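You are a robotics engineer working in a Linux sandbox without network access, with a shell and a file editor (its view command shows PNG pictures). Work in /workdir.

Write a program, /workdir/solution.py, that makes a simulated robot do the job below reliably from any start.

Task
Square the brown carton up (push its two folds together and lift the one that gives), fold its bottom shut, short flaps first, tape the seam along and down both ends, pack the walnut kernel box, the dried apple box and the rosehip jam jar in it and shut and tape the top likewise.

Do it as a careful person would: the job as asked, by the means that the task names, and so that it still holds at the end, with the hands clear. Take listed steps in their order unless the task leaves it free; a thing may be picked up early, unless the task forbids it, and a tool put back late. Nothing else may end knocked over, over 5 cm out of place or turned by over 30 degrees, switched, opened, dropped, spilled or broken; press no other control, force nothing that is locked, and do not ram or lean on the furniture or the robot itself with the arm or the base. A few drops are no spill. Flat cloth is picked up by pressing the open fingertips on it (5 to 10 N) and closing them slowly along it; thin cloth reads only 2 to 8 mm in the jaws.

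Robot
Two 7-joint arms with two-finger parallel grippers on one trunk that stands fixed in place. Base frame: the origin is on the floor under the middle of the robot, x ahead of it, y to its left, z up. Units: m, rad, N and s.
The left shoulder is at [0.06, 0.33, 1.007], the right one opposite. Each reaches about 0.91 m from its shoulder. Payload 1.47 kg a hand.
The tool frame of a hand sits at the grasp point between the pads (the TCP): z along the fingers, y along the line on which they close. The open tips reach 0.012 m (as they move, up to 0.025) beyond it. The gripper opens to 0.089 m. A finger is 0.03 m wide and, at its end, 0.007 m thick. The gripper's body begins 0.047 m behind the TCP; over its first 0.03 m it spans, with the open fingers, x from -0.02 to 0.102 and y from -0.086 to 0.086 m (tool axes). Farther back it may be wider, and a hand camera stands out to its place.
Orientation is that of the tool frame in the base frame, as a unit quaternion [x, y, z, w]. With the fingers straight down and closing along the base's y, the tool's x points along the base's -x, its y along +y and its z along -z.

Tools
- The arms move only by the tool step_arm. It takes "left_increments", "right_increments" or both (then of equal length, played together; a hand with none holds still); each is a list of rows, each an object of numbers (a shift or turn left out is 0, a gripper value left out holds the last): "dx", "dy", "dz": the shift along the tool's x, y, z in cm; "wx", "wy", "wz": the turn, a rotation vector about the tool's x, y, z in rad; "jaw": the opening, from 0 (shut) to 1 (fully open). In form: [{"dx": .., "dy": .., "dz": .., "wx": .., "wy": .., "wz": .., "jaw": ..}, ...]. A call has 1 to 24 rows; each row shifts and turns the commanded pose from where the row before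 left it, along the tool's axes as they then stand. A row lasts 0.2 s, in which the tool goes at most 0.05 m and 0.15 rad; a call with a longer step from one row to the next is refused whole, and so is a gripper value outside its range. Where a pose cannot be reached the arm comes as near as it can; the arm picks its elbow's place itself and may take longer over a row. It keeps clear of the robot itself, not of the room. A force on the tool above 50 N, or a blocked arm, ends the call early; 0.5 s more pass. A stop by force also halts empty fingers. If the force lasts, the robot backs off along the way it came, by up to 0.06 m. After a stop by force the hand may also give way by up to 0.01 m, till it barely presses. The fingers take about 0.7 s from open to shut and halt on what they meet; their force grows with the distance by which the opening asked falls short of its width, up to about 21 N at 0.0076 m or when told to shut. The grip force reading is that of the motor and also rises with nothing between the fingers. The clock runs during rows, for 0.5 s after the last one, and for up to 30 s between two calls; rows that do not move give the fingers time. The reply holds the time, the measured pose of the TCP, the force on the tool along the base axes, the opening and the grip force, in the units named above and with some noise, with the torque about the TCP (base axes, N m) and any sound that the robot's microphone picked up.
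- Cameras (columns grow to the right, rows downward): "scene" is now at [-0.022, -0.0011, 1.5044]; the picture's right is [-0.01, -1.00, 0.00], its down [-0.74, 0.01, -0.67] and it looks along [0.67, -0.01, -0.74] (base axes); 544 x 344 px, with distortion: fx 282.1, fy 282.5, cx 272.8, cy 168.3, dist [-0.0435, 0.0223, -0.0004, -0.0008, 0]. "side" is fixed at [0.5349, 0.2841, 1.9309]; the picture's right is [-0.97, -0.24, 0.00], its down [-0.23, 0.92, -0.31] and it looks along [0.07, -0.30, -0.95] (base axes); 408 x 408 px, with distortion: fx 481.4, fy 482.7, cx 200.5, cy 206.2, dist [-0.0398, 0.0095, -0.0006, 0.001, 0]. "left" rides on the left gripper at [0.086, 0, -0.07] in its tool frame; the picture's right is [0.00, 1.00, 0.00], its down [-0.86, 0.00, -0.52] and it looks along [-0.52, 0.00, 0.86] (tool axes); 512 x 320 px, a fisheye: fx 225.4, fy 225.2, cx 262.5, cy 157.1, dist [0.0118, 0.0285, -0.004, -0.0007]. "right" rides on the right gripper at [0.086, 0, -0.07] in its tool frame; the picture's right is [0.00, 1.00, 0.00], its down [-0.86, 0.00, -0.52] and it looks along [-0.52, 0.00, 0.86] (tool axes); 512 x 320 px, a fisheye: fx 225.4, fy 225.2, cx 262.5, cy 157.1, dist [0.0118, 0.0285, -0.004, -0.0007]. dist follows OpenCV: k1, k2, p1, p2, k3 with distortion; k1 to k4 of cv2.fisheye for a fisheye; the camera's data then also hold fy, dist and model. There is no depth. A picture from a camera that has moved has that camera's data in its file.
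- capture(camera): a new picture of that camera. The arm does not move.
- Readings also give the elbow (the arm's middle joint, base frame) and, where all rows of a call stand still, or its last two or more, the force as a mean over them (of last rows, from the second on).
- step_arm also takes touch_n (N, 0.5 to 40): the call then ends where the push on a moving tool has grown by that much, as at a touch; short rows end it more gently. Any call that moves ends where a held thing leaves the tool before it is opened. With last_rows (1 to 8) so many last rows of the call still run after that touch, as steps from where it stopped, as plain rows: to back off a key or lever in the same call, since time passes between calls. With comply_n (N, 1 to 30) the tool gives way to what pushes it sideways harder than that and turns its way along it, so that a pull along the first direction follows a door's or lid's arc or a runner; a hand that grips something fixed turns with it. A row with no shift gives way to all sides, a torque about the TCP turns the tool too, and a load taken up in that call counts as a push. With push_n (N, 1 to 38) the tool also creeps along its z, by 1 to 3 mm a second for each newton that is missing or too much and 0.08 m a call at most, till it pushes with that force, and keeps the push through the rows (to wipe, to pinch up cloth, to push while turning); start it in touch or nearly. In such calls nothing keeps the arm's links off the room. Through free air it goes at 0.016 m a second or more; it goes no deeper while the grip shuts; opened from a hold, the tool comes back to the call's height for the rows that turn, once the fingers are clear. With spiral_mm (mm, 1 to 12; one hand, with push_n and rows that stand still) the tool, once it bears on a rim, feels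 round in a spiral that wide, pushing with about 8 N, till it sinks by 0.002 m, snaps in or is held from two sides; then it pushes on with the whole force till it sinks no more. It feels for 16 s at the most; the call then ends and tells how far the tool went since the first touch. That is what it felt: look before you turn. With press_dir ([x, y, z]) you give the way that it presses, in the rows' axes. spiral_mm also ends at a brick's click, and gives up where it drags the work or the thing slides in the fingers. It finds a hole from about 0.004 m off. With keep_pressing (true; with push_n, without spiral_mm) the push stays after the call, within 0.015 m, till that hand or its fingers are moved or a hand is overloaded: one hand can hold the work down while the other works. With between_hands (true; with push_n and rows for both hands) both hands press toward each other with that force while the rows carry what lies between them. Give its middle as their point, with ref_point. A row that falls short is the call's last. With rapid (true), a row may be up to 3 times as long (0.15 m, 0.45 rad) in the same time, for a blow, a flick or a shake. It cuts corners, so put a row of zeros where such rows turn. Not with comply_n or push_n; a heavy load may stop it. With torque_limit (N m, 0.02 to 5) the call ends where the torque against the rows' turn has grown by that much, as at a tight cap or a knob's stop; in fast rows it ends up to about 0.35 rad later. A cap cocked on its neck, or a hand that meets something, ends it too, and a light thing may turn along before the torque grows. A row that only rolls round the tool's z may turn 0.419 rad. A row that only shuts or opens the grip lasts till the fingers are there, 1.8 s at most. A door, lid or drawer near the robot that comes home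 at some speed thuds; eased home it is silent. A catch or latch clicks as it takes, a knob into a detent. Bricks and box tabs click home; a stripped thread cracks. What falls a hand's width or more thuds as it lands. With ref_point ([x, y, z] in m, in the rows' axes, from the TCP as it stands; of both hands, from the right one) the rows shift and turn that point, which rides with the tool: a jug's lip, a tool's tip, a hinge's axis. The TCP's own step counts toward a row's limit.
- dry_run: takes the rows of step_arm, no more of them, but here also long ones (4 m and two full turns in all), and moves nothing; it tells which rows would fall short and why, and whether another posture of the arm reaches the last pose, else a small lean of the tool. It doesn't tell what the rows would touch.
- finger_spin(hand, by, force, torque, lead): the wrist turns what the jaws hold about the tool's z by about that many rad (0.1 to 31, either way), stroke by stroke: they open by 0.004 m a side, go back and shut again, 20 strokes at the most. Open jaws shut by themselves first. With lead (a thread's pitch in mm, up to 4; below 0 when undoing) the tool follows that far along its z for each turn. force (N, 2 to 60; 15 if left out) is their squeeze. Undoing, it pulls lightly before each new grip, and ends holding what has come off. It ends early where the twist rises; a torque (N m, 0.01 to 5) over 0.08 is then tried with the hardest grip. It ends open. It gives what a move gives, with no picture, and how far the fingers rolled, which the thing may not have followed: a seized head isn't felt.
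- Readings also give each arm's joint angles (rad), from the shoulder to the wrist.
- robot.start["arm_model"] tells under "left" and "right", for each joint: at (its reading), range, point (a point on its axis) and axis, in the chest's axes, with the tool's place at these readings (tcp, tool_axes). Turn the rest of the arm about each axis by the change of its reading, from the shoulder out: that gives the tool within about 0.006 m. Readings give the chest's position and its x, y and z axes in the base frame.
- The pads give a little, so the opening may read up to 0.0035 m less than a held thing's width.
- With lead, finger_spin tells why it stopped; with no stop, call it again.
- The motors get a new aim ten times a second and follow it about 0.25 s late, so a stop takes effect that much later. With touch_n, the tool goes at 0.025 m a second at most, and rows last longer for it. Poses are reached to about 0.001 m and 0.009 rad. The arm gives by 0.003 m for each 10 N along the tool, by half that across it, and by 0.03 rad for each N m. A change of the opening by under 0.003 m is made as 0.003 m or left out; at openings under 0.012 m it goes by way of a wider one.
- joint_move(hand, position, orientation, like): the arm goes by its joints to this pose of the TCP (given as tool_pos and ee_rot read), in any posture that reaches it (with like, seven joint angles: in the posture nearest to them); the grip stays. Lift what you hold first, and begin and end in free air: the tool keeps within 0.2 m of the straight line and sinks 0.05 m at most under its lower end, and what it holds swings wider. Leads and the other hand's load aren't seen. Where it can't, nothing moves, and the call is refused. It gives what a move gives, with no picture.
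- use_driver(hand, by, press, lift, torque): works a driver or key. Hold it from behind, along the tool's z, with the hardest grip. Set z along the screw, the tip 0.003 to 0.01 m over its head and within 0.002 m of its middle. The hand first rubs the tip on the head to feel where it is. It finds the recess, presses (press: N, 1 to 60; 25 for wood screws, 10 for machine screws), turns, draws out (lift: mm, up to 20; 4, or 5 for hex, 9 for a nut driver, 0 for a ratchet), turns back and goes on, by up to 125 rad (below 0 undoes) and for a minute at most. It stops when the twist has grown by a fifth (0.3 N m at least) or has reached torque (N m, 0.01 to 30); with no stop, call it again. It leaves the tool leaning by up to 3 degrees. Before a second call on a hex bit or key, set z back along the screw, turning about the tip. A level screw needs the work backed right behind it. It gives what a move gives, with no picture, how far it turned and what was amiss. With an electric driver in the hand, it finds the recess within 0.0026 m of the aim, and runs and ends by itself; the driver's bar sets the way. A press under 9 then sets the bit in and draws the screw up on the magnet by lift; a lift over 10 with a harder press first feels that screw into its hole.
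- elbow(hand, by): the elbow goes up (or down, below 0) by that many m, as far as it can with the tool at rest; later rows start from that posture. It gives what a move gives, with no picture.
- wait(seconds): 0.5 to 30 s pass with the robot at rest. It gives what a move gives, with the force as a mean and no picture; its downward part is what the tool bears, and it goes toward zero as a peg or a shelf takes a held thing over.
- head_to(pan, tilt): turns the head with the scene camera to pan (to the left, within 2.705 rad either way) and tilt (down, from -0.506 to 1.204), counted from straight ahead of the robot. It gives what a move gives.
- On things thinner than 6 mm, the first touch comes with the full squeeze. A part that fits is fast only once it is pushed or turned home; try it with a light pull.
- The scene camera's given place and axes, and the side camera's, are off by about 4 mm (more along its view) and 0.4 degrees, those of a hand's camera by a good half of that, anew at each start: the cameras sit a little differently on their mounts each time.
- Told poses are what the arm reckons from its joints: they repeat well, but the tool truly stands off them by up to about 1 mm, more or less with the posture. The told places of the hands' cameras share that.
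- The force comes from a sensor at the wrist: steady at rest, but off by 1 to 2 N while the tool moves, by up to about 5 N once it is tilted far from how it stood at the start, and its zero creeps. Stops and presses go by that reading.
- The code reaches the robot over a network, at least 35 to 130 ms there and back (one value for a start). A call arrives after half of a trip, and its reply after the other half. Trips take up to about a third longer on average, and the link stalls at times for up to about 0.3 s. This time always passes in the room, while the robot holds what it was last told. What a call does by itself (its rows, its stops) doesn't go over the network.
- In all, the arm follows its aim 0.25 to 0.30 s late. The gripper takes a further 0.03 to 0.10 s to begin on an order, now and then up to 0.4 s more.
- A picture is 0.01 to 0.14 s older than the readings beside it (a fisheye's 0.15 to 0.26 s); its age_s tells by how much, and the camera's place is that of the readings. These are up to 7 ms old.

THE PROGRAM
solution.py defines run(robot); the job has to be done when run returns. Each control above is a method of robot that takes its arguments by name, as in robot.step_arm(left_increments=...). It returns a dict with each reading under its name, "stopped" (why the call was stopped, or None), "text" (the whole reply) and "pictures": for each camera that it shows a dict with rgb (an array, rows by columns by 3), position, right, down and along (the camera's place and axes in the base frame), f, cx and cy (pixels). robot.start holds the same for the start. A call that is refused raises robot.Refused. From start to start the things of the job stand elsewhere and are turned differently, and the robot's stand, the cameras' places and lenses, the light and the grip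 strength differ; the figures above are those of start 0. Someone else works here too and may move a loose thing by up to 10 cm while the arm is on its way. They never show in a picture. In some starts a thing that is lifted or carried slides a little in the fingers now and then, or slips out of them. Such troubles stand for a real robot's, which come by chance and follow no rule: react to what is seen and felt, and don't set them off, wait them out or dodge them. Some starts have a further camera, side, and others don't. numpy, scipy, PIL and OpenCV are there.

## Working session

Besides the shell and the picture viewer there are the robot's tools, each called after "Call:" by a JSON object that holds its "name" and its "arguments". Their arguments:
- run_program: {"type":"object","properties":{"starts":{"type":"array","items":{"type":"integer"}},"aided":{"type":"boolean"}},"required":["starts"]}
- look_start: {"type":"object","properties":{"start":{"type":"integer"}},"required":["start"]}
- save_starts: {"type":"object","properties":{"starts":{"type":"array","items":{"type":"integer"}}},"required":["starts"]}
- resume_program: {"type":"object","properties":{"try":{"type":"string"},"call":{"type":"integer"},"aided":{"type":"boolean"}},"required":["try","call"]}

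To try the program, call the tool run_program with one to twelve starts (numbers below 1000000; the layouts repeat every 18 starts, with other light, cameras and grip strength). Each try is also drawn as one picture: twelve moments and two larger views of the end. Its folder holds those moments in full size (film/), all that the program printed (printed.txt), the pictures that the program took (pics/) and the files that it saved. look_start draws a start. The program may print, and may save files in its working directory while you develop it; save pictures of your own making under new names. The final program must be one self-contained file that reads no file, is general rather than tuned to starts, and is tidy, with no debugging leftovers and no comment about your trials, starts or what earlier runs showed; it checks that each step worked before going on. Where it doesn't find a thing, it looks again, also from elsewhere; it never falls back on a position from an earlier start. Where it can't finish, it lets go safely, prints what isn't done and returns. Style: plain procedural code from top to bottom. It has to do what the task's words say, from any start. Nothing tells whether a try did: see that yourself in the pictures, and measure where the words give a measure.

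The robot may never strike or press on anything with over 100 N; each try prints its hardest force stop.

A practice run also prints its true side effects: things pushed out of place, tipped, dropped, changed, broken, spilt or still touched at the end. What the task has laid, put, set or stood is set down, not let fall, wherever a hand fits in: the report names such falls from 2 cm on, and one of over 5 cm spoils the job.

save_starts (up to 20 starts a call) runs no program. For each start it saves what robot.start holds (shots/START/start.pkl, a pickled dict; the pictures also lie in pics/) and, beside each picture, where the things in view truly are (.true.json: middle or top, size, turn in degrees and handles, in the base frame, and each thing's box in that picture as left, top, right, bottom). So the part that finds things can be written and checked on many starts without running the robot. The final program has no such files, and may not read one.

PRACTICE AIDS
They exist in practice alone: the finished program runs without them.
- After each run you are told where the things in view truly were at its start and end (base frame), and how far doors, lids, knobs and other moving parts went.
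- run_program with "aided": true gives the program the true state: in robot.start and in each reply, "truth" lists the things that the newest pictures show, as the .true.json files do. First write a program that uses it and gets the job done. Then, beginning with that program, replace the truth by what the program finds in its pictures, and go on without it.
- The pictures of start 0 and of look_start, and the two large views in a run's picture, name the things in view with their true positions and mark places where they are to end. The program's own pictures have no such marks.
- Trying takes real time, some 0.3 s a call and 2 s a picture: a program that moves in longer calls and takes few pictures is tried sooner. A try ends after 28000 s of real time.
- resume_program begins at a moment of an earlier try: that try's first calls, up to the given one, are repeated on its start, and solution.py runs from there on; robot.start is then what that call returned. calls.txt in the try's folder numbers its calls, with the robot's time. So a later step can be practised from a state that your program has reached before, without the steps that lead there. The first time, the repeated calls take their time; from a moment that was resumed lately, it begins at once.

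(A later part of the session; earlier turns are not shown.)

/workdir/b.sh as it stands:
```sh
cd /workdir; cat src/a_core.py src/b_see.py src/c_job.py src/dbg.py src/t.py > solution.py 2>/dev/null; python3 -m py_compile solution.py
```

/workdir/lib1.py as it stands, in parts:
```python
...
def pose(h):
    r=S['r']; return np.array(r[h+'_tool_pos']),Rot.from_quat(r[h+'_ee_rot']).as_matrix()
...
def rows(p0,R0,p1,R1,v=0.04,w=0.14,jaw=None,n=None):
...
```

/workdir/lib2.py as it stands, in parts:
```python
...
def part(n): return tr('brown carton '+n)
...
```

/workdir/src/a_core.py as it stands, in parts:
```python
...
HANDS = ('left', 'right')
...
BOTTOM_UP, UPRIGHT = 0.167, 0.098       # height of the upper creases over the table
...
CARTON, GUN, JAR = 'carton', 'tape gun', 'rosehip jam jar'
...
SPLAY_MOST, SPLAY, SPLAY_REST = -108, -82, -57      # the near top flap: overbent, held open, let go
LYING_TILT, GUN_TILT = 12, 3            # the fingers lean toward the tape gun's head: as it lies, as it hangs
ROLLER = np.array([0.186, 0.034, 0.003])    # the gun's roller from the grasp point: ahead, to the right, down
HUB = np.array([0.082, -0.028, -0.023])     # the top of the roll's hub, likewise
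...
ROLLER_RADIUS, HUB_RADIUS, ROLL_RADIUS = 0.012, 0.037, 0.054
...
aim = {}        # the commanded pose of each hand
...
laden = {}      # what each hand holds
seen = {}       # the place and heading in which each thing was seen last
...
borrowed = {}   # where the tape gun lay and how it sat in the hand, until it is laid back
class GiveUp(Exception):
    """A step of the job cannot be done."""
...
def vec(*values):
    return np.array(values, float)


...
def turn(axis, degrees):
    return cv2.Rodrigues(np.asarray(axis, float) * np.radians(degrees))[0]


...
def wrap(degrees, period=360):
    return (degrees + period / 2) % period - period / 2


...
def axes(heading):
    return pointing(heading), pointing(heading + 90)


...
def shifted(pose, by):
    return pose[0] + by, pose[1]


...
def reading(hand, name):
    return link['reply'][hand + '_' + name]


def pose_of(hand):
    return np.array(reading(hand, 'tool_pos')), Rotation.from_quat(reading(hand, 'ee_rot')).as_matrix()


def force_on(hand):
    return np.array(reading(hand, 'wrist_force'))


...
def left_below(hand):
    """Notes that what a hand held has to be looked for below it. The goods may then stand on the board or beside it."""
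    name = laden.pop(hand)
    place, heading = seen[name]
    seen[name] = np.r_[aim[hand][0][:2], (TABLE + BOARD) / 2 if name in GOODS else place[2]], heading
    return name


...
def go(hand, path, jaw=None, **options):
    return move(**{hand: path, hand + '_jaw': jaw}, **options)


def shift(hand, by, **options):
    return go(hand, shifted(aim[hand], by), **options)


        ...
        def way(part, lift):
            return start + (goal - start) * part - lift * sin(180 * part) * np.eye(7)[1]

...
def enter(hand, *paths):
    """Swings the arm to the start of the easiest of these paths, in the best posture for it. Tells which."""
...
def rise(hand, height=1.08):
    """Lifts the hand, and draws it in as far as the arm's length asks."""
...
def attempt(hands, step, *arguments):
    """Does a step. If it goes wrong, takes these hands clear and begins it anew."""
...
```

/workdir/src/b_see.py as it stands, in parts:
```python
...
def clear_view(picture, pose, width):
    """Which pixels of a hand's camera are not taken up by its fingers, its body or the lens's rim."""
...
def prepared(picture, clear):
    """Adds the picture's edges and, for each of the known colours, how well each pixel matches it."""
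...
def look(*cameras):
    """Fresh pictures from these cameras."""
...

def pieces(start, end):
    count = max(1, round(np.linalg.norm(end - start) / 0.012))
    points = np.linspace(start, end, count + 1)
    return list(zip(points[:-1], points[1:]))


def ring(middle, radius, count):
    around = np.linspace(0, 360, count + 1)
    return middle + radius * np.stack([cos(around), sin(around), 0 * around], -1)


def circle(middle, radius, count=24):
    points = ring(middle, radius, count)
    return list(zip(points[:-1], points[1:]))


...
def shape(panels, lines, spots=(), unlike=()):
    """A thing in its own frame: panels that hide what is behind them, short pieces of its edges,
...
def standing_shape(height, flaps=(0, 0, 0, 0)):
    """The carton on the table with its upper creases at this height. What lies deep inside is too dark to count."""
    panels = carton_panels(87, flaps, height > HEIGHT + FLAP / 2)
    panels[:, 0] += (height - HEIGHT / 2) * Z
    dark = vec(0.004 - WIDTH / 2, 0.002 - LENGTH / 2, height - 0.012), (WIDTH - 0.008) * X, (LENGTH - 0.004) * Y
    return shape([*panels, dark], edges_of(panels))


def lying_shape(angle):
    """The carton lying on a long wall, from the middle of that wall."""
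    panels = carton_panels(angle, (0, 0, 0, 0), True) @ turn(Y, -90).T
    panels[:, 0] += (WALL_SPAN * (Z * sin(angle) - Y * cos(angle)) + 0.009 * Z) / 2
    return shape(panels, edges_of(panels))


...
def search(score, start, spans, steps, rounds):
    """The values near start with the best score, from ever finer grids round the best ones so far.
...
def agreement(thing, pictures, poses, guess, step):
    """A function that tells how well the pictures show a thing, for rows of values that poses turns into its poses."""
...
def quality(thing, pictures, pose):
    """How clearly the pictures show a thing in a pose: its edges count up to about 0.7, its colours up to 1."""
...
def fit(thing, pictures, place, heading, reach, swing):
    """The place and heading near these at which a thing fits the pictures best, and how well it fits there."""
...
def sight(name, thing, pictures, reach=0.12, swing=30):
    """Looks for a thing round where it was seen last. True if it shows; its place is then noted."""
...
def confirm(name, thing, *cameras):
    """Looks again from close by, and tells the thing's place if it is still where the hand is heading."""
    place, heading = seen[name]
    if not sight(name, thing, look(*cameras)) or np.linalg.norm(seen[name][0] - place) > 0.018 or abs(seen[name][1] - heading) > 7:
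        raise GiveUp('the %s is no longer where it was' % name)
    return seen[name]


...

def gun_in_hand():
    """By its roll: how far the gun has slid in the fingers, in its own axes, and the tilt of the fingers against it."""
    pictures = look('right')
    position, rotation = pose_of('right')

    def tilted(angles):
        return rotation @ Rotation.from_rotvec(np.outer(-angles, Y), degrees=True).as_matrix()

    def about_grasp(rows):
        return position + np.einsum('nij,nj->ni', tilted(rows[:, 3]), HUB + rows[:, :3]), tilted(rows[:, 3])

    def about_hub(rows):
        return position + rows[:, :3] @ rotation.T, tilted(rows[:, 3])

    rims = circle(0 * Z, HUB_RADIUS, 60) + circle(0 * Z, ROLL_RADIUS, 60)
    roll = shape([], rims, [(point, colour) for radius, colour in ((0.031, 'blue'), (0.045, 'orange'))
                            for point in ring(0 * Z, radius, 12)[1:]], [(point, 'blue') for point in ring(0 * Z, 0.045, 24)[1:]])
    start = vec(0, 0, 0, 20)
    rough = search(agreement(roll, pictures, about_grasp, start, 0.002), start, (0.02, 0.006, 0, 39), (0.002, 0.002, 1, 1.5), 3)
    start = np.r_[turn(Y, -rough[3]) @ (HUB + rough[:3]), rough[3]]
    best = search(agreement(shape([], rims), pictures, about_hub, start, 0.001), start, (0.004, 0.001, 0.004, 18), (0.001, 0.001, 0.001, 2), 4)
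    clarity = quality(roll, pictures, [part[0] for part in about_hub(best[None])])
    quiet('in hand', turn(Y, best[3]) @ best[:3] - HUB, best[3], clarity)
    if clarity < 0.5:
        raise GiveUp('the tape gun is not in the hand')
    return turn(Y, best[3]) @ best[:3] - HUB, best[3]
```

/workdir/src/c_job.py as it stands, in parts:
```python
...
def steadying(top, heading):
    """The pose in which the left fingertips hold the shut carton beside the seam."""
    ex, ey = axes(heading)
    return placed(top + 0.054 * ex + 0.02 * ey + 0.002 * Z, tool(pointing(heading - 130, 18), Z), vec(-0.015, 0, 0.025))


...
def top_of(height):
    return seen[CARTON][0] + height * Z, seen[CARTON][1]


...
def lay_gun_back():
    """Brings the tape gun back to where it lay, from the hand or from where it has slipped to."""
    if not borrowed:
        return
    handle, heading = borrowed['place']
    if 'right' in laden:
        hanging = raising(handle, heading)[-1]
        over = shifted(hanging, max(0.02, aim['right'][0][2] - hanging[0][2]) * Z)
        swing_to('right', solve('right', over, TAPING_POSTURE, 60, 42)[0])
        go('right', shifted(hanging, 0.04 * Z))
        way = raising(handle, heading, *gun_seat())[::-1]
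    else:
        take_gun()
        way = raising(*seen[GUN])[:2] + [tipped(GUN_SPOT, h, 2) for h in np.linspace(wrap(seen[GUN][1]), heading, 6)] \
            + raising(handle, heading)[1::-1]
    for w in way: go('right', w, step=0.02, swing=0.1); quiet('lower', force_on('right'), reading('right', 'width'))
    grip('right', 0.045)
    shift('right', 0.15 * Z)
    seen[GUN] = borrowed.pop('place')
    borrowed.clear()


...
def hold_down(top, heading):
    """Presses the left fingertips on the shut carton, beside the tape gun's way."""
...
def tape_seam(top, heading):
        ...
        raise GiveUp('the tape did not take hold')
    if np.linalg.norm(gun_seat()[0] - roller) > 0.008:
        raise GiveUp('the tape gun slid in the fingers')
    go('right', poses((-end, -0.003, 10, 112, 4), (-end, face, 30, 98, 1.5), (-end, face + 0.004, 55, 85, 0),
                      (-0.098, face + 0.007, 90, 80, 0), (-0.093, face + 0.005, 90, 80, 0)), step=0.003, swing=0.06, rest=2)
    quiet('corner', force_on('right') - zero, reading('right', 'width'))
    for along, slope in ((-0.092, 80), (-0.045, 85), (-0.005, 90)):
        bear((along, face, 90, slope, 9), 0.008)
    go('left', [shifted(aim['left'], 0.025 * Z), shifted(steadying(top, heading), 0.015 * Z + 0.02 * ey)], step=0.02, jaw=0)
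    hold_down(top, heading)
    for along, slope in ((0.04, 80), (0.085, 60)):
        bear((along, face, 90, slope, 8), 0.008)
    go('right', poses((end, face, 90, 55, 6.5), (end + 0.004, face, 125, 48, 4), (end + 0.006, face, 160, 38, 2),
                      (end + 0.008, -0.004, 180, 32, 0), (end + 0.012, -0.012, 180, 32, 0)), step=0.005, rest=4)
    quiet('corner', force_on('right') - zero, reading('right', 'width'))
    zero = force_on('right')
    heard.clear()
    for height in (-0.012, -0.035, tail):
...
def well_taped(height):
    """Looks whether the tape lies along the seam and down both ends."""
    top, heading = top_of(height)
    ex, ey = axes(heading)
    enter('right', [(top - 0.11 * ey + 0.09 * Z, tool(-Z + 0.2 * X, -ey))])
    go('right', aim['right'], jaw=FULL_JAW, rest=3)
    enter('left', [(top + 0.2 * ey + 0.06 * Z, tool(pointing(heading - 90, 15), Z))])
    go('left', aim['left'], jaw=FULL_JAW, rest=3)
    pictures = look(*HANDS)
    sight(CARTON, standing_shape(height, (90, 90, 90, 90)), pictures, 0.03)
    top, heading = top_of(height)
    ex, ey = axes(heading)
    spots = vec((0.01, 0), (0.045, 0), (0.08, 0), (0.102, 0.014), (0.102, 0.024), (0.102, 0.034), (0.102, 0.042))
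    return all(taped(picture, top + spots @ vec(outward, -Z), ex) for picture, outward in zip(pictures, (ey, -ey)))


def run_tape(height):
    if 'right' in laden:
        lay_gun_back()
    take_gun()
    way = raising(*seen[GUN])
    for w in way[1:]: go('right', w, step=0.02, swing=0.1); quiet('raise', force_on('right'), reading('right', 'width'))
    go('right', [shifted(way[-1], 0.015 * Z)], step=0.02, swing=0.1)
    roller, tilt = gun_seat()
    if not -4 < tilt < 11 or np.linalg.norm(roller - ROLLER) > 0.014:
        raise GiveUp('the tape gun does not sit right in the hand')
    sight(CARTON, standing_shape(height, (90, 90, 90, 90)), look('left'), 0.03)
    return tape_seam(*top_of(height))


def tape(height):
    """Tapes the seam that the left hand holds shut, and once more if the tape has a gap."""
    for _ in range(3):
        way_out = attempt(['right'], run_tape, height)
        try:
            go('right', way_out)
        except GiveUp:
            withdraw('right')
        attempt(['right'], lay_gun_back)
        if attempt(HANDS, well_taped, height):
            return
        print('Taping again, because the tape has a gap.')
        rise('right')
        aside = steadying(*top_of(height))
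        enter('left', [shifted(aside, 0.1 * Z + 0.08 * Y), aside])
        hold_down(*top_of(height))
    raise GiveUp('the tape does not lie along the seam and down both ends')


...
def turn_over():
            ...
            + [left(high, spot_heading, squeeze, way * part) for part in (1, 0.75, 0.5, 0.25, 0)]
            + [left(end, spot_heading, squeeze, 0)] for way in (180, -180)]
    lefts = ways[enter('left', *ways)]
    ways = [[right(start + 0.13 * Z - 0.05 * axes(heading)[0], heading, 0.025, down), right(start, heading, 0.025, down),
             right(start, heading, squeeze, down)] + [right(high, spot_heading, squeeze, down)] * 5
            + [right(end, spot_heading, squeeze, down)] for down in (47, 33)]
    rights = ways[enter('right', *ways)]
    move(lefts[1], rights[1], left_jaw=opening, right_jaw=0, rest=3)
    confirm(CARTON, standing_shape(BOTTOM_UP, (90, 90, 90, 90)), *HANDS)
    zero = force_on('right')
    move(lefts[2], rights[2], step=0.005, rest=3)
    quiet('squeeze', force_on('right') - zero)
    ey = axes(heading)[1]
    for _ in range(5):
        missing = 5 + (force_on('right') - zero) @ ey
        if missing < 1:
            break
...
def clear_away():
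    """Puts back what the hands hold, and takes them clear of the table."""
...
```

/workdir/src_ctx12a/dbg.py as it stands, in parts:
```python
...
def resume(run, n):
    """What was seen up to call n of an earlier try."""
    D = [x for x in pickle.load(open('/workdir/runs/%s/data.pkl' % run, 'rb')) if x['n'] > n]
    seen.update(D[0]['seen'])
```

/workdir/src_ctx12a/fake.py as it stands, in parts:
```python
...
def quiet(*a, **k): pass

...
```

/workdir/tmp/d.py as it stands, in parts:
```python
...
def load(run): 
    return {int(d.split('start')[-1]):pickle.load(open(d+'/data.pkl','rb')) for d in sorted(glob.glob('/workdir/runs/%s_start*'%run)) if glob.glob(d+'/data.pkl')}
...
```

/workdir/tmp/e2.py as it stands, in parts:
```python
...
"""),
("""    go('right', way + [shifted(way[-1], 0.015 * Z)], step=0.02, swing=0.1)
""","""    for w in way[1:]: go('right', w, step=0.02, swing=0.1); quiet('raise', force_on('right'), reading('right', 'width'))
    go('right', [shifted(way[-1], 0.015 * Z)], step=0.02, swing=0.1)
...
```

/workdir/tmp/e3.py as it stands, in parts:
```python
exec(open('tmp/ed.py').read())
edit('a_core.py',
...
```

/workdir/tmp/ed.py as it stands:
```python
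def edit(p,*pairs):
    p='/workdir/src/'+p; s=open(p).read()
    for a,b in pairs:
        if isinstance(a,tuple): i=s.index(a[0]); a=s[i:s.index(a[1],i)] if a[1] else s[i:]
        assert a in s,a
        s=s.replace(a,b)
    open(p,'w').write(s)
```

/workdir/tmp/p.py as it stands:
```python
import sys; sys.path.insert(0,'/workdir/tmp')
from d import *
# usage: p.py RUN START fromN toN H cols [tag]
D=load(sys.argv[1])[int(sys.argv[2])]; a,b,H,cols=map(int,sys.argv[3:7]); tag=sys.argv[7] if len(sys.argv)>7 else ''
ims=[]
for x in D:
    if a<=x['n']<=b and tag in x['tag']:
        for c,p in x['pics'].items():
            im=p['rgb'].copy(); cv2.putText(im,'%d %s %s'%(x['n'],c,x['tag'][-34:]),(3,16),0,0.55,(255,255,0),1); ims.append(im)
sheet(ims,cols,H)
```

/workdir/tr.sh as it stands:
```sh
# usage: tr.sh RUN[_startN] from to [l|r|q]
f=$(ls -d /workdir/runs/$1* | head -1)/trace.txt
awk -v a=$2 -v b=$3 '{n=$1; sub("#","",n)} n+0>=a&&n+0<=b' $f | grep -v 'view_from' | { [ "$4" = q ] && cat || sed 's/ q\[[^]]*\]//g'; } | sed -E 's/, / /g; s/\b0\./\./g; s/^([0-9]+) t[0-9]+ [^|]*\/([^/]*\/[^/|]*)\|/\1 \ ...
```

View /workdir/tmp/a.png

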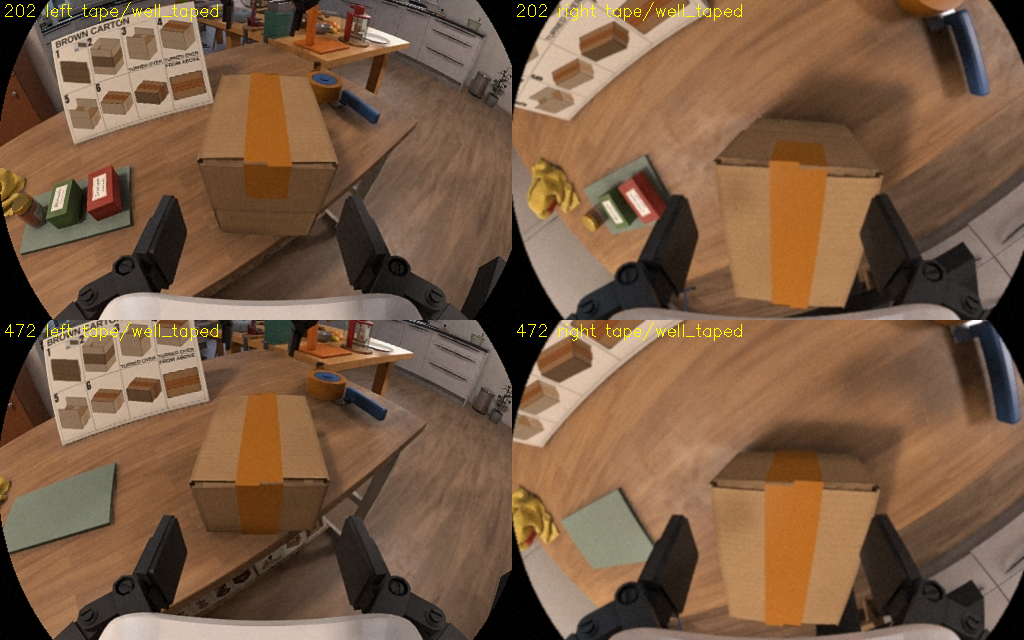

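```bash
cd /workdir && cat tmp/d.py | head -30; cat > tmp/g12.py <<'E'
import sys; sys.path.insert(0,'/workdir/tmp')
exec(open('src/a_core.py').read()); exec(open('src/b_see.py').read())
import pickle,glob
C='brown carton'
def taped_shape(height):
    thing = standing_shape(height, (90, 90, 90, 90))
    return dict(thing, lines=thing['lines'][np.abs(thing['lines'][..., 0]).max(1) > 0.015])
res={}
for f in sorted(glob.glob('runs/08[016]*/data.pkl')):
    for x in pickle.load(open(f,'rb')):
        T=x['truth']
        if ('well_taped' in x['tag'] or 'turn_over/confirm' in x['tag']) and C in T and C+' back wall' in T:
            c=(np.array(T[C]['centre'])+T[C+' back wall']['centre'])/2; H=BOTTOM_UP if c[2]>0.82 else UPRIGHT
            pics=[prepared(p,clear_view(p,x['poses'][k],x['widths'][k])) for k,p in x['pics'].items()]
            for name,sh in (('old',standing_shape(H,(90,)*4)),('new',taped_shape(H))):
                p,h,q=fit(sh,pics,*x['seen'][CARTON],0.03,30)
                res.setdefault((x['tag'].split('/')[-1],H,name),[]).append([*(1000*np.array(axes(h))@(p-c)),wrap(h-T[C]['yaw']-90,180),q])
for k,v in sorted(res.items()):
    v=np.array(v); print(k,len(v),'min',np.round(v.min(0),2),'max',np.round(v.max(0),2))
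E
python3 tmp/g12.py
```

```text
import pickle,glob,cv2,numpy as np,sys
def load(run): 
    return {int(d.split('start')[-1]):pickle.load(open(d+'/data.pkl','rb')) for d in sorted(glob.glob('/workdir/runs/%s_start*'%run)) if glob.glob(d+'/data.pkl')}
def sheet(ims,cols,H=None,out='/workdir/tmp/a.png'):
    if H: ims=[cv2.resize(im,(int(im.shape[1]*H/im.shape[0]),H),interpolation=cv2.INTER_AREA if H<im.shape[0] else cv2.INTER_CUBIC) for im in ims]
    rows=[np.hstack(ims[i:i+cols]) for i in range(0,len(ims),cols)]; W=max(r.shape[1] for r in rows)
    cv2.imwrite(out,np.vstack([np.pad(r,((0,0),(0,W-r.shape[1]),(0,0))) for r in rows])[...,::-1])
('confirm', 0.167, 'new') 7 min [-0.96 -3.51 -2.07  0.41] max [2.14 1.8  2.54 0.48]
('confirm', 0.167, 'old') 7 min [-0.96 -3.51 -2.16  0.39] max [2.14 1.8  2.32 0.46]
('well_taped', 0.098, 'new') 7 min [-1.11 -5.39 -1.16  0.22] max [0.97 7.   0.26 0.28]
('well_taped', 0.098, 'old') 7 min [-1.5  -5.7  -1.1   0.16] max [23.11  3.28  0.5   0.2 ]
('well_taped', 0.167, 'new') 7 min [-0.87 -4.43 -0.99  0.28] max [2.   1.5  0.96 0.34]
('well_taped', 0.167, 'old') 7 min [-0.96 -4.02 -1.03  0.21] max [2.5  2.5  0.74 0.28]
```

```bash
cd /workdir && cat runs/086_start66/printed.txt | cut -c1-220; sh tr.sh 086_start66 76 112 | grep -v "look:" | cut -c1-170
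```

```text
Trying again, because a short flap was not felt.
#97 see shut_flaps/confirm carton (0.670 -0.248 56) q0.21 moved 76 err -0 -7 1.6 lb=11 lw=86 rb=27
Trying again, because the carton is no longer where it was.
#178 !! bda>:1639/tape:1302/attempt:461/run_tape:1296/tape_seam:1257 step_arm stopped in row 4 (left hand): the held thing left the tool; the commanded pose is now the measured one F [-1.000 -0.0000 1.000] [-0.0000 2.0 -
#249 see pack_goods/hold_open/confirm carton (0.621 -0.208 52) q0.25 moved 7 err 2 -12 -0.4 bb=90 fb=90 lb=90 lw=88 rb=90
#353 dragged rosehip jam jar [-0.0860 0.0240 0.0000] [0.100 -0.700 0.0000]
The carton is packed and taped.
#524 DONE
#77 see stand_carton carton (.609 -.201 54) q0.40 moved 2 err -2 -0 -.3 lw=85
78 shut_flaps:1108/reach_flaps:1051 | [.55 -.228 1.081] F[.2 -.7 .3] w0.0348 | [.447 -.603 .996] F[-.4 .0 -.1] w0.0000
79 shut_flaps:1108/reach_flaps:1051 | [.497 -.288 1.085] F[-.2 -.1 .7] w0.0348 | [.447 -.603 .996] F[-.4 -.1 -.3] w0.0000
80 shut_flaps:1108/reach_flaps:1051 | [.473 -.284 1.082] F[-.2 -.3 .5] w0.0348 | [.447 -.602 .996] F[-.3 .0 -.4] w0.0000
81 shut_flaps:1108/reach_flaps:1051 | [.47 -.216 1.074] F[-1.0 .0 .8] w0.0348 | [.447 -.602 .996] F[-.4 -.1 -.4] w0.0000
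82 shut_flaps:1108/reach_flaps:1051 | [.461 -.093 1.073] F[-1.0 -.3 .3] w0.0348 | [.447 -.602 .996] F[-.4 -.1 -.2] w0.0000
83 shut_flaps:1108/reach_flaps:1054 | [.461 -.093 1.073] F[-1.1 -.3 .3] w0.0348 | [.689 -.309 1.065] F[-.1 .3 .4] w0.0000
#86 see shut_flaps/confirm carton (.610 -.202 55) q0.19 moved 1 err -2 -2 .5 lw=85
87 shut_flaps:1110/fold_short_flaps:1063 | [.485 -.113 .953] F[-1.2 -.6 -.1] w0.0000 | [.71 -.283 .975] F[-.1 .4 .7] w0.0000
88 shut_flaps:1110/fold_short_flaps:1064 | [.558 -.166 .908] F[-.7 -.6 .4] w0.0000 | [.648 -.233 .911] F[-.3 .0 .3] w0.0000
89 shut_flaps:1110/fold_short_flaps:1066 | [.537 -.15 .95] F[-.9 -.7 .6] w0.0000 | [.659 -.244 .969] F[-.4 .2 .5] w0.0000
90 shut_flaps:1110/fold_short_flaps:1067 | [.472 -.104 .981] F[-1.1 -.1 .6] w0.0000 | [.659 -.244 1.009] F[-.3 .1 .1] w0.0000
#90 short [[.400 -.500 -.200] [.0000 -.100 .200]]
91 attempt:468/withdraw:453 | [.431 -.075 .988] F[-1.0 -.7 .8] w0.0000 | [.659 -.244 1.009] F[-.3 .2 .1] w0.0000
92 attempt:468/withdraw:454 | [.432 -.075 1.039] F[-.8 -.7 .6] w0.0000 | [.659 -.244 1.009] F[-.4 .0 .3] w0.0000
93 shut_flaps:1108/reach_flaps:1051 | [.461 -.096 1.073] F[-1.2 -.6 .6] w0.0000 | [.659 -.244 1.009] F[-.1 -.1 .3] w0.0000
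94 shut_flaps:1108/reach_flaps:1054 | [.461 -.096 1.073] F[-.9 -.4 .6] w0.0000 | [.693 -.308 1.065] F[-.4 .2 .1] w0.0000
98 shut_flaps:1108/reach_flaps:1051 | [.519 -.145 1.073] F[-1.3 -.8 .3] w0.0000 | [.692 -.308 1.065] F[-.2 .1 .4] w0.0000
99 shut_flaps:1108/reach_flaps:1054 | [.519 -.145 1.073] F[-1.4 -.7 .6] w0.0000 | [.73 -.346 1.055] F[-.2 .4 .4] w0.0000
100 shut_flaps:1108/reach_flaps:1054 | [.519 -.145 1.073] F[-1.1 -.5 .3] w0.0000 | [.755 -.353 1.066] F[-.2 .0 .8] w0.0000
#103 see shut_flaps/confirm carton (.666 -.247 56) q0.18 moved 4 err -2 -4 1.6 lb=11 lw=86 rb=27
104 shut_flaps:1110/fold_short_flaps:1063 | [.539 -.161 .953] F[-1.1 -.6 .3] w0.0000 | [.768 -.328 .975] F[-.1 .3 .1] w0.0000
105 shut_flaps:1110/fold_short_flaps:1064 | [.615 -.212 .91] F[2.9 -2.0 4.0] w0.0000 | [.704 -.277 .911] F[-1.4 1.2 1.6] w0.0000
106 shut_flaps:1110/fold_short_flaps:1066 | [.592 -.197 .95] F[-1.1 -.6 .5] w0.0000 | [.716 -.288 .969] F[-.2 .0 .2] w0.0000
107 shut_flaps:1110/fold_short_flaps:1067 | [.526 -.152 .981] F[-1.1 -.5 .3] w0.0000 | [.716 -.289 1.009] F[-.5 -.1 .2] w0.0000
#107 short [[4.0 -1.5 3.7] [-.900 1.3 1.4]]
#110 see shut_flaps carton (.680 -.254 55) q0.27 moved 16 err -0 -2 1.5 lb=63 lw=87 rb=56
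111 shut_flaps:1113/fold_long_flaps:1079 | [.526 -.232 .962] F[-1.4 -.5 .5] w0.0400 | [.611 -.177 1.002] F[.1 .1 .0] w0.0888
112 shut_flaps:1113/fold_long_flaps:1080 | [.571 -.264 .962] F[-1.4 -.9 .2] w0.0400 | [.611 -.177 1.002] F[.0 .0 .1] w0.0888
```

```bash
cd /workdir && cat > tmp/e4.py <<'E'
exec(open('tmp/ed.py').read())
edit('a_core.py',("LYING_TILT, GUN_TILT = 12, 3 ","LYING_TILT, GUN_TILT = 8, 3  "))
edit('b_see.py',
("def lying_shape(angle):",'''def taped_shape(height):
    """The shut carton without its seam, which the tape hides."""
    thing = standing_shape(height, (90, 90, 90, 90))
    return dict(thing, lines=thing['lines'][np.abs(thing['lines'][..., 0]).max(1) > 0.015])


def lying_shape(angle):'''))
edit('c_job.py',
("""    for w in way[1:]: go('right', w, step=0.02, swing=0.1); quiet('raise', force_on('right'), reading('right', 'width'))
    go('right', [shifted(way[-1], 0.015 * Z)], step=0.02, swing=0.1)
""","""    go('right', way + [shifted(way[-1], 0.015 * Z)], step=0.02, swing=0.1)
"""),
("""    for w in way: go('right', w, step=0.02, swing=0.1); quiet('lower', force_on('right'), reading('right', 'width'))
""","""    go('right', way, step=0.02, swing=0.1, rest=2)
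    quiet('laid', force_on('right'))
"""),
("""    go('left', [shifted(aim['left'], 0.025 * Z), shifted(steadying(top, heading), 0.015 * Z + 0.02 * ey)], step=0.02, jaw=0)
""","""    shift('left', 0.025 * Z, step=0.02)
    go('left', shifted(steadying(top, heading), 0.015 * Z + 0.02 * ey), step=0.02, jaw=0)
"""),
("    sight(CARTON, standing_shape(height, (90, 90, 90, 90)), pictures, 0.03)\n    top, heading","    sight(CARTON, taped_shape(height), pictures, 0.03)\n    top, heading"),
("confirm(CARTON, standing_shape(BOTTOM_UP, (90, 90, 90, 90)), *HANDS)","confirm(CARTON, taped_shape(BOTTOM_UP), *HANDS)"),
("""        rise('right')
        aside = steadying(*top_of(height))
        enter('left', [shifted(aside, 0.1 * Z + 0.08 * Y), aside])
        hold_down(*top_of(height))
""","""        rise('right')
        attempt(['left'], hold_again, height)
"""),
("def run_tape(height):",'''def hold_again(height):
    aside = steadying(*top_of(height))
    enter('left', [shifted(aside, 0.1 * Z + 0.08 * Y), aside])
    sight(CARTON, taped_shape(height), look('left'))
    hold_down(*top_of(height))


def run_tape(height):'''),
("""    sight(CARTON, standing_shape(height, (90, 90, 90, 90)), look('left'), 0.03)
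    return tape_seam""","""    sight(CARTON, taped_shape(height) if again else standing_shape(height, (90, 90, 90, 90)), look('left'), 0.03)
    return tape_seam"""),
("def run_tape(height):","def run_tape(height, again):"),
("""    for _ in range(3):
        way_out = attempt(['right'], run_tape, height)""","""    for again in (False, True, True):
        way_out = attempt(['right'], run_tape, height, again)"""),
)
E
python3 tmp/e4.py; cat > src/t.py <<'E'
@guarded
def run(robot):
    resume('086_start62', 460)
    borrowed.update(place=seen[GUN], seat=(0 * Z, 8)); laden['right'] = GUN; left_below('right')
    tape(UPRIGHT)
    clear_away()
E
sh b.sh
```

```text
(no output)
```

Call:
{"name": "resume_program", "arguments": {"try": "086_start62", "call": 460, "aided": true}}

```text
start 62: the program ran to its end; ended at 935 s after 58 calls; force stops 0; side effects: parcel back top is still touched; parcel front top is still touched; parcel gun is still touched; picture: runs/090_start62/film.png
truly, at the start (base frame, m): brown carton middle [0.632, -0.267, 0.742], turned -62.0 degrees; walnut kernel box middle [0.71, 0.066, 0.769], turned 35.0 degrees; brown carton inside top [0.594, -0.286, 0.813], turned -62.0 degrees; dried apple box middle [0.765, -0.012, 0.767], turned 40.0 degrees; rosehip jam jar middle [0.658, 0.142, 0.781], turned 45.0 degrees; brown carton left bottom flap middle [0.547, -0.277, 0.748], turned to 0.0 degrees (shut 90.0, open 0.0); brown carton front bottom flap middle [0.557, -0.306, 0.742], turned to 0.0 degrees (shut 90.0, open 0.0); brown carton left wall middle [0.618, -0.24, 0.748], turned to 2.0 degrees (shut 90.0, open 0.0); brown carton back bottom flap middle [0.622, -0.43, 0.751], turned to 0.0 degrees (shut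 90.0, open 0.0); brown carton back wall middle [0.697, -0.391, 0.751], turned to 178.0 degrees (shut 90.0, open 0.0); brown carton left top flap middle [0.688, -0.203, 0.748], turned to 0.0 degrees (shut 90.0, open 0.0); brown carton front top flap middle [0.706, -0.228, 0.742], turned to 0.0 degrees (shut 90.0, open 0.0)
truly, at the end (base frame, m): brown carton middle [0.648, -0.142, 0.79], turned -38.0 degrees; walnut kernel box middle [0.663, -0.248, 0.767], turned -125.0 degrees; brown carton inside top [0.604, -0.199, 0.748], turned -38.0 degrees; dried apple box middle [0.546, -0.162, 0.765], turned -127.0 degrees; rosehip jam jar middle [0.611, -0.202, 0.775], turned -67.0 degrees; brown carton left top flap middle [0.555, -0.159, 0.834], turned to 90.0 degrees (shut 90.0, open 0.0); brown carton left wall middle [0.526, -0.138, 0.79], turned to 87.7 degrees (shut 90.0, open 0.0); brown carton front top flap middle [0.626, -0.17, 0.838], turned to 90.3 degrees (shut 90.0, open 0.0); brown carton back top flap middle [0.587, -0.231, 0.838], turned to 90.3 degrees (shut 90.0, open 0.0); brown carton left bottom flap middle [0.555, -0.159, 0.745], turned to 89.7 degrees (shut 90.0, open 0.0); blue tape gun middle [0.598, -0.636, 0.883], turned -136.0 degrees; brown carton back wall middle [0.565, -0.259, 0.79], turned to 92.3 degrees (shut 90.0, open 0.0); brown carton front bottom flap middle [0.626, -0.17, 0.742], turned to 90.0 degrees (shut 90.0, open 0.0); brown carton back bottom flap middle [0.587, -0.231, 0.742], turned to 90.0 degrees (shut 90.0, open 0.0); brown carton right top flap middle [0.658, -0.242, 0.834], turned to 90.0 degrees (shut 90.0, open 0.0); brown carton right wall middle [0.687, -0.263, 0.79], turned to 87.7 degrees (shut 90.0, open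 0.0)
truly, parts that move: brown carton left bottom flap turns from 90 (shut) to 0 (open) degrees: 0 at the start, 0 to 120.3 on the way, 89.7 at the end; brown carton front bottom flap turns from 90 (shut) to 0 (open) degrees: 0 at the start, -1.5 to 90.3 on the way, 90 at the end; brown carton left wall turns from 90 (shut) to 0 (open) degrees: 2 at the start, 2 to 135 on the way, 87.7 at the end; brown carton back bottom flap turns from 90 (shut) to 0 (open) degrees: 0 at the start, -1.7 to 90.3 on the way, 90 at the end; brown carton back wall turns from 90 (shut) to 0 (open) degrees: 178 at the start, 45 to 178 on the way, 92.3 at the end; brown carton left top flap turns from 90 (shut) to 0 (open) degrees: 0 at the start, -2 to 118.1 on the way, 90 at the end; brown carton front top flap turns from 90 (shut) to 0 (open) degrees: 0 at the start, -0.4 to 90.3 on the way, 90.3 at the end; brown carton back top flap turns from 90 (shut) to 0 (open) degrees: 0 at the start, -108 to 90.3 on the way, 90.3 at the end
#5 see tape/run_tape/take_gun/find tape gun (0.781 -0.402 -157) q1.61 moved 91 err -6 2 -1.2 
#39 see tape/run_tape carton (0.614 -0.207 53) q0.34 moved 8 err -1 -10 -0.2 bb=90 bt=90 fb=90 ft=90 lb=90 lt=90 lw=88 rt=90
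Trying again, because the tape gun is not in the hand.
Trying again, because the tape gun is not in the hand.
Trying again, because the tape gun is not in the hand.
#58 GIVEUP the tape gun is not in the hand
```

```bash
cd /workdir && sh tr.sh 090_start62 5 58 r | grep -v "look:" | cut -c1-130; python3 tmp/p.py 090 62 5 50 220 4
```

```text
6 take_gun:1189/fetch_gun:1168 | [.752 -.416 .955] F[.1 .3 .1] w0.0000
7 take_gun:1189/fetch_gun:1168 | [.789 -.391 .915] F[-.2 .5 .1] w0.0000
8 take_gun:1189/fetch_gun:1169 | [.809 -.391 .835] F[-.1 .5 .0] w0.0552
#10 see tape/run_tape/take_gun/fetch_gun/confirm tape gun (.778 -.402 -156) q1.58 moved 4 err -2 0 -.1 
11 take_gun:1189/fetch_gun:1171 | [.809 -.39 .775] F[.0 .2 .2] w0.0552
12 fetch_gun:1172/take:340 | [.809 -.389 .777] F[1.1 1.6 2.8] w0.0221
13 take_gun:1189/fetch_gun:1173 | [.676 -.455 .777] F[1.7 .6 4.5] w0.0221
14 take_gun:1189/fetch_gun:1173 | [.646 -.462 .778] F[1.0 1.2 4.9] w0.0221
15 take_gun:1189/fetch_gun:1174 | [.645 -.462 .778] F[-.3 .5 .0] w0.0548
16 fetch_gun:1177/withdraw:461 | [.645 -.48 .823] F[-.6 .6 -.2] w0.0548
17 fetch_gun:1177/withdraw:462 | [.646 -.48 1.04] F[-.3 .5 .3] w0.0548
#23 see tape/run_tape/take_gun/find tape gun (.665 -.488 -62) q1.63 moved 6 err -2 6 -.1 
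24 run_tape:1340/take_gun:1190 | [.637 -.513 .966] F[-.6 .2 -.1] w0.0548
25 run_tape:1340/take_gun:1190 | [.642 -.499 .935] F[-.1 .2 .3] w0.0548
26 run_tape:1340/take_gun:1190 | [.646 -.489 .912] F[.0 .5 .2] w0.0548
27 run_tape:1340/take_gun:1191 | [.665 -.488 .832] F[.0 .3 .4] w0.0449
#29 see tape/run_tape/take_gun/confirm tape gun (.664 -.491 -62) q1.55 moved 3 err 0 4 -.1 
30 run_tape:1340/take_gun:1193 | [.665 -.492 .773] F[.0 .4 .8] w0.0449
31 take_gun:1194/take:340 | [.664 -.492 .772] F[-.1 .0 1.2] w0.0221
#33 in hand [.0010 .0000 .0011] 6.2 1.5
34 attempt:469/run_tape:1342 | [.642 -.568 .913] F[-.2 .6 -2.2] w0.0221
35 attempt:469/run_tape:1342 | [.619 -.591 .943] F[-.6 1.0 -3.9] w0.0221
#37 in hand [.0025 .0001 .0016] 3.8 1.261
40 run_tape:1347/tape_seam:1274 | [.822 -.368 .974] F[3.5 -1.1 -1.2] w0.0223
41 run_tape:1347/tape_seam:1275 | [.819 -.355 1.004] F[-1.0 .8 -4.2] w0.0221
42 run_tape:1347/tape_seam:1275 | [.822 -.368 .974] F[-.7 1.0 -1.9] w0.0221
#44 in hand [-.0299 .0060 -.0166] 52.1 .205
45 attempt:476/withdraw:456 | [.821 -.369 1.159] F[-.7 .6 -5.2] w0.0216
46 run_tape:1339/lay_gun_back:1213 | [.731 -.496 1.171] F[-.6 .9 -4.6] w0.0216
47 run_tape:1339/lay_gun_back:1213 | [.62 -.59 1.16] F[-.6 .9 -4.1] w0.0216
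48 run_tape:1339/lay_gun_back:1214 | [.618 -.592 .967] F[-1.0 .0 -3.6] w0.0216
#50 in hand [-.0357 .0044 -.0213] 51.4 .191
51 run_tape:1339/lay_gun_back:1213 | [.62 -.591 .967] F[-.6 .5 -3.2] w0.0216
52 run_tape:1339/lay_gun_back:1214 | [.62 -.591 .967] F[-.5 .6 -4.1] w0.0216
#54 in hand [-.0308 .0037 -.0197] 51.4 .177
55 run_tape:1339/lay_gun_back:1213 | [.62 -.591 .967] F[-.5 .7 -4.2] w0.0216
56 run_tape:1339/lay_gun_back:1214 | [.62 -.591 .967] F[-.5 .8 -3.9] w0.0216
#58 in hand [-.0357 .0041 -.0211] 51.4 .197
```

View /workdir/tmp/a.png

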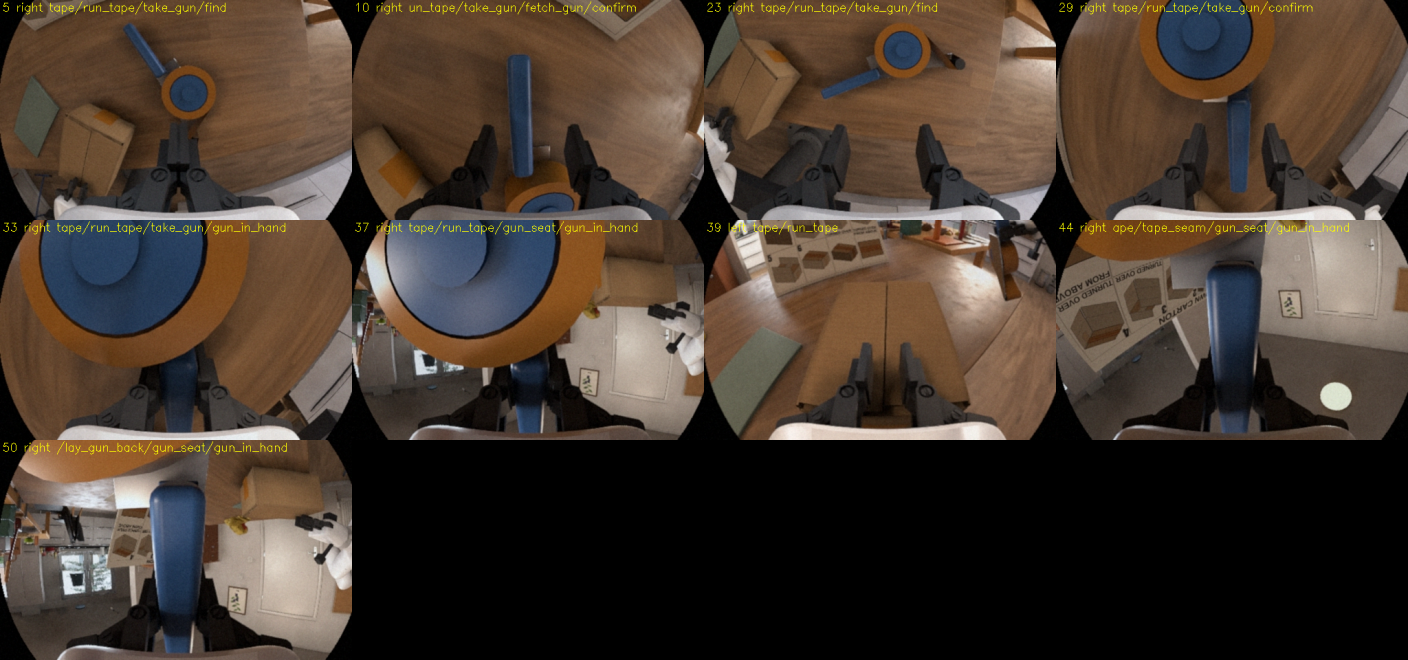

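```bash
cd /workdir && cat > tmp/e5.py <<'E'
exec(open('tmp/ed.py').read())
edit('b_see.py',
(("def gun_in_hand():",""),'''def gun_in_hand():
    """By its roll and handle: how far the gun has slid in the fingers, in its own axes, and the tilt of the fingers against it."""
    pictures = look('right')
    position, rotation = pose_of('right')

    def tilted(angles):
        return rotation @ Rotation.from_rotvec(np.outer(-angles, Y), degrees=True).as_matrix()

    def about_grasp(rows):
        return position + np.einsum('nij,nj->ni', tilted(rows[:, 3]), HUB + rows[:, :3]), tilted(rows[:, 3])

    def about_hub(rows):
        return position + rows[:, :3] @ rotation.T, tilted(rows[:, 3])

    rims = circle(0 * Z, HUB_RADIUS, 60) + circle(0 * Z, ROLL_RADIUS, 60)
    ends = [vec(x, y, z) - HUB for x, z in ((0.021, -0.005), (-0.06, -0.008)) for y in (-0.011, 0.011)]
    handle = [piece for a, b in ((0, 1), (0, 2), (1, 3)) for piece in pieces(ends[a], ends[b], 0.004)]
    colours = [(point, colour) for radius, colour in ((0.031, 'blue'), (0.045, 'orange')) for point in ring(0 * Z, radius, 12)[1:]]
    gun = shape([], rims + handle, colours + [(vec(x, 0, -0.012) - HUB, 'blue') for x in np.linspace(-0.05, 0.015, 8)],
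                [(point, 'blue') for point in ring(0 * Z, 0.045, 24)[1:]])
    start = vec(0.03, 0, 0, 18)
    rough = search(agreement(gun, pictures, about_grasp, vec(0, 0, 0, 18), 0.002), start, (0.05, 0.006, 0, 36), (0.002, 0.002, 1, 1.5), 3)
    best = np.r_[turn(Y, -rough[3]) @ (HUB + rough[:3]), rough[3]]
    if rough[0] < 0.03:
        best = search(agreement(shape([], rims), pictures, about_hub, best, 0.001), best, (0.004, 0.001, 0.004, 18), (0.001, 0.001, 0.001, 2), 4)
    clarity = quality(gun, pictures, [part[0] for part in about_hub(best[None])])
    quiet('in hand', turn(Y, best[3]) @ best[:3] - HUB, best[3], clarity)
    if clarity < 0.3:
        raise GiveUp('the tape gun is not seen in the hand')
    return turn(Y, best[3]) @ best[:3] - HUB, best[3]
'''),
("""def pieces(start, end):
    count = max(1, round(np.linalg.norm(end - start) / 0.012))""","""def pieces(start, end, length=0.012):
    count = max(1, round(np.linalg.norm(end - start) / length))"""))
E
cp src/b_see.py tmp/b_see_old.py; python3 tmp/e5.py; cat > tmp/g13.py <<'E'
import sys,time; sys.path.insert(0,'/workdir/tmp')
exec(open('src/a_core.py').read()); exec(open('src/b_see.py').read())
import pickle,glob
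from d import sheet
np.set_printoptions(precision=1,suppress=True,linewidth=200)
ims=[]
def quiet(*a): global Q; Q=a
for f in ['runs/090_start62/data.pkl','runs/089_start58/data.pkl']+sys.argv[1:]:
    for x in pickle.load(open(f,'rb')):
        if 'gun_in_hand' in x['tag']:
            p=x['pics']['right']; pose=x['poses']['right']; pic=prepared(p,clear_view(p,pose,x['widths']['right']))
            look=lambda *a:[pic]; pose_of=lambda h:pose; t0=time.time()
            try: gun_in_hand()
            except GiveUp: pass
            g=x['truth'].get('blue tape gun'); s=''
            if g:
                c=pose[1].T@(np.array(g['centre'])-pose[0]); s='true centre %s tilt %s hand %.0f | est centre %s'%(1000*c,g['tilt'],np.degrees(np.arccos(-pose[1][2,2])),1000*turn(Y,-Q[2])@(Q[1]+(0.045,-0.019,0.003)))
            print(f[5:16],x['n'],1000*Q[1],'%.1f q%.2f'%Q[2:],s,'%.1fs'%(time.time()-t0))
E
python3 tmp/g13.py
```

```text
090_start62 33 [1.  0.  1.1] 6.2 q1.49 true centre [ 43.4 -16.2   9.4] tilt 0 hand 8 | est centre [ 45.3 -19.    9.1] 1.8s
090_start62 37 [2.5 0.1 1.8] 3.6 q1.34 true centre [ 45.9 -17.2   8.1] tilt 63 hand 59 | est centre [ 47.1 -18.9   7.8] 1.6s
090_start62 44 [65.5 -4.5  0. ] 47.2 q0.73 true centre [ 96.  -16.5   2.8] tilt 91 hand 87 | est centre [ 72.8 -23.5  83.2] 1.2s
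090_start62 50 [78.  -7.5  0. ] 54.0 q0.63 true centre [ 96.7 -16.9   2.5] tilt 63 hand 59 | est centre [ 69.9 -26.5 101.3] 1.2s
090_start62 54 [77.  -7.5  0. ] 54.0 q0.62 true centre [ 96.7 -16.9   2.5] tilt 63 hand 59 | est centre [ 69.3 -26.5 100.5] 1.2s
090_start62 58 [71.5 -2.   0. ] 49.5 q0.71 true centre [ 96.7 -16.9   2.5] tilt 63 hand 59 | est centre [ 73.4 -21.   90.5] 1.2s
089_start58 11 [0.4 2.5 1.7] 10.2 q1.42 true centre [ 44.6 -17.5  13. ] tilt 0 hand 12 | est centre [ 43.9 -16.5  12.7] 1.6s
089_start58 25 [-2.3  3.   3.2] 2.4 q1.36 true centre [ 41.5 -16.8   8.8] tilt 63 hand 59 | est centre [ 42.4 -16.    8. ] 1.6s
089_start58 31 [-2.9  3.1  3.2] 2.9 q1.24 true centre [ 41.8 -16.8   8.9] tilt 91 hand 87 | est centre [ 41.8 -15.9   8.3] 1.6s
089_start58 41 [-2.5  1.6  2.5] 3.1 q1.28 true centre [ 42.1 -17.9   8.8] tilt 90 hand 86 | est centre [ 42.2 -17.4   7.8] 1.6s
089_start58 73 [-2.8  2.5  2.6] 1.8 q1.39 true centre [ 42.  -16.6   7.8] tilt 62 hand 59 | est centre [ 42.1 -16.5   6.9] 1.7s
```

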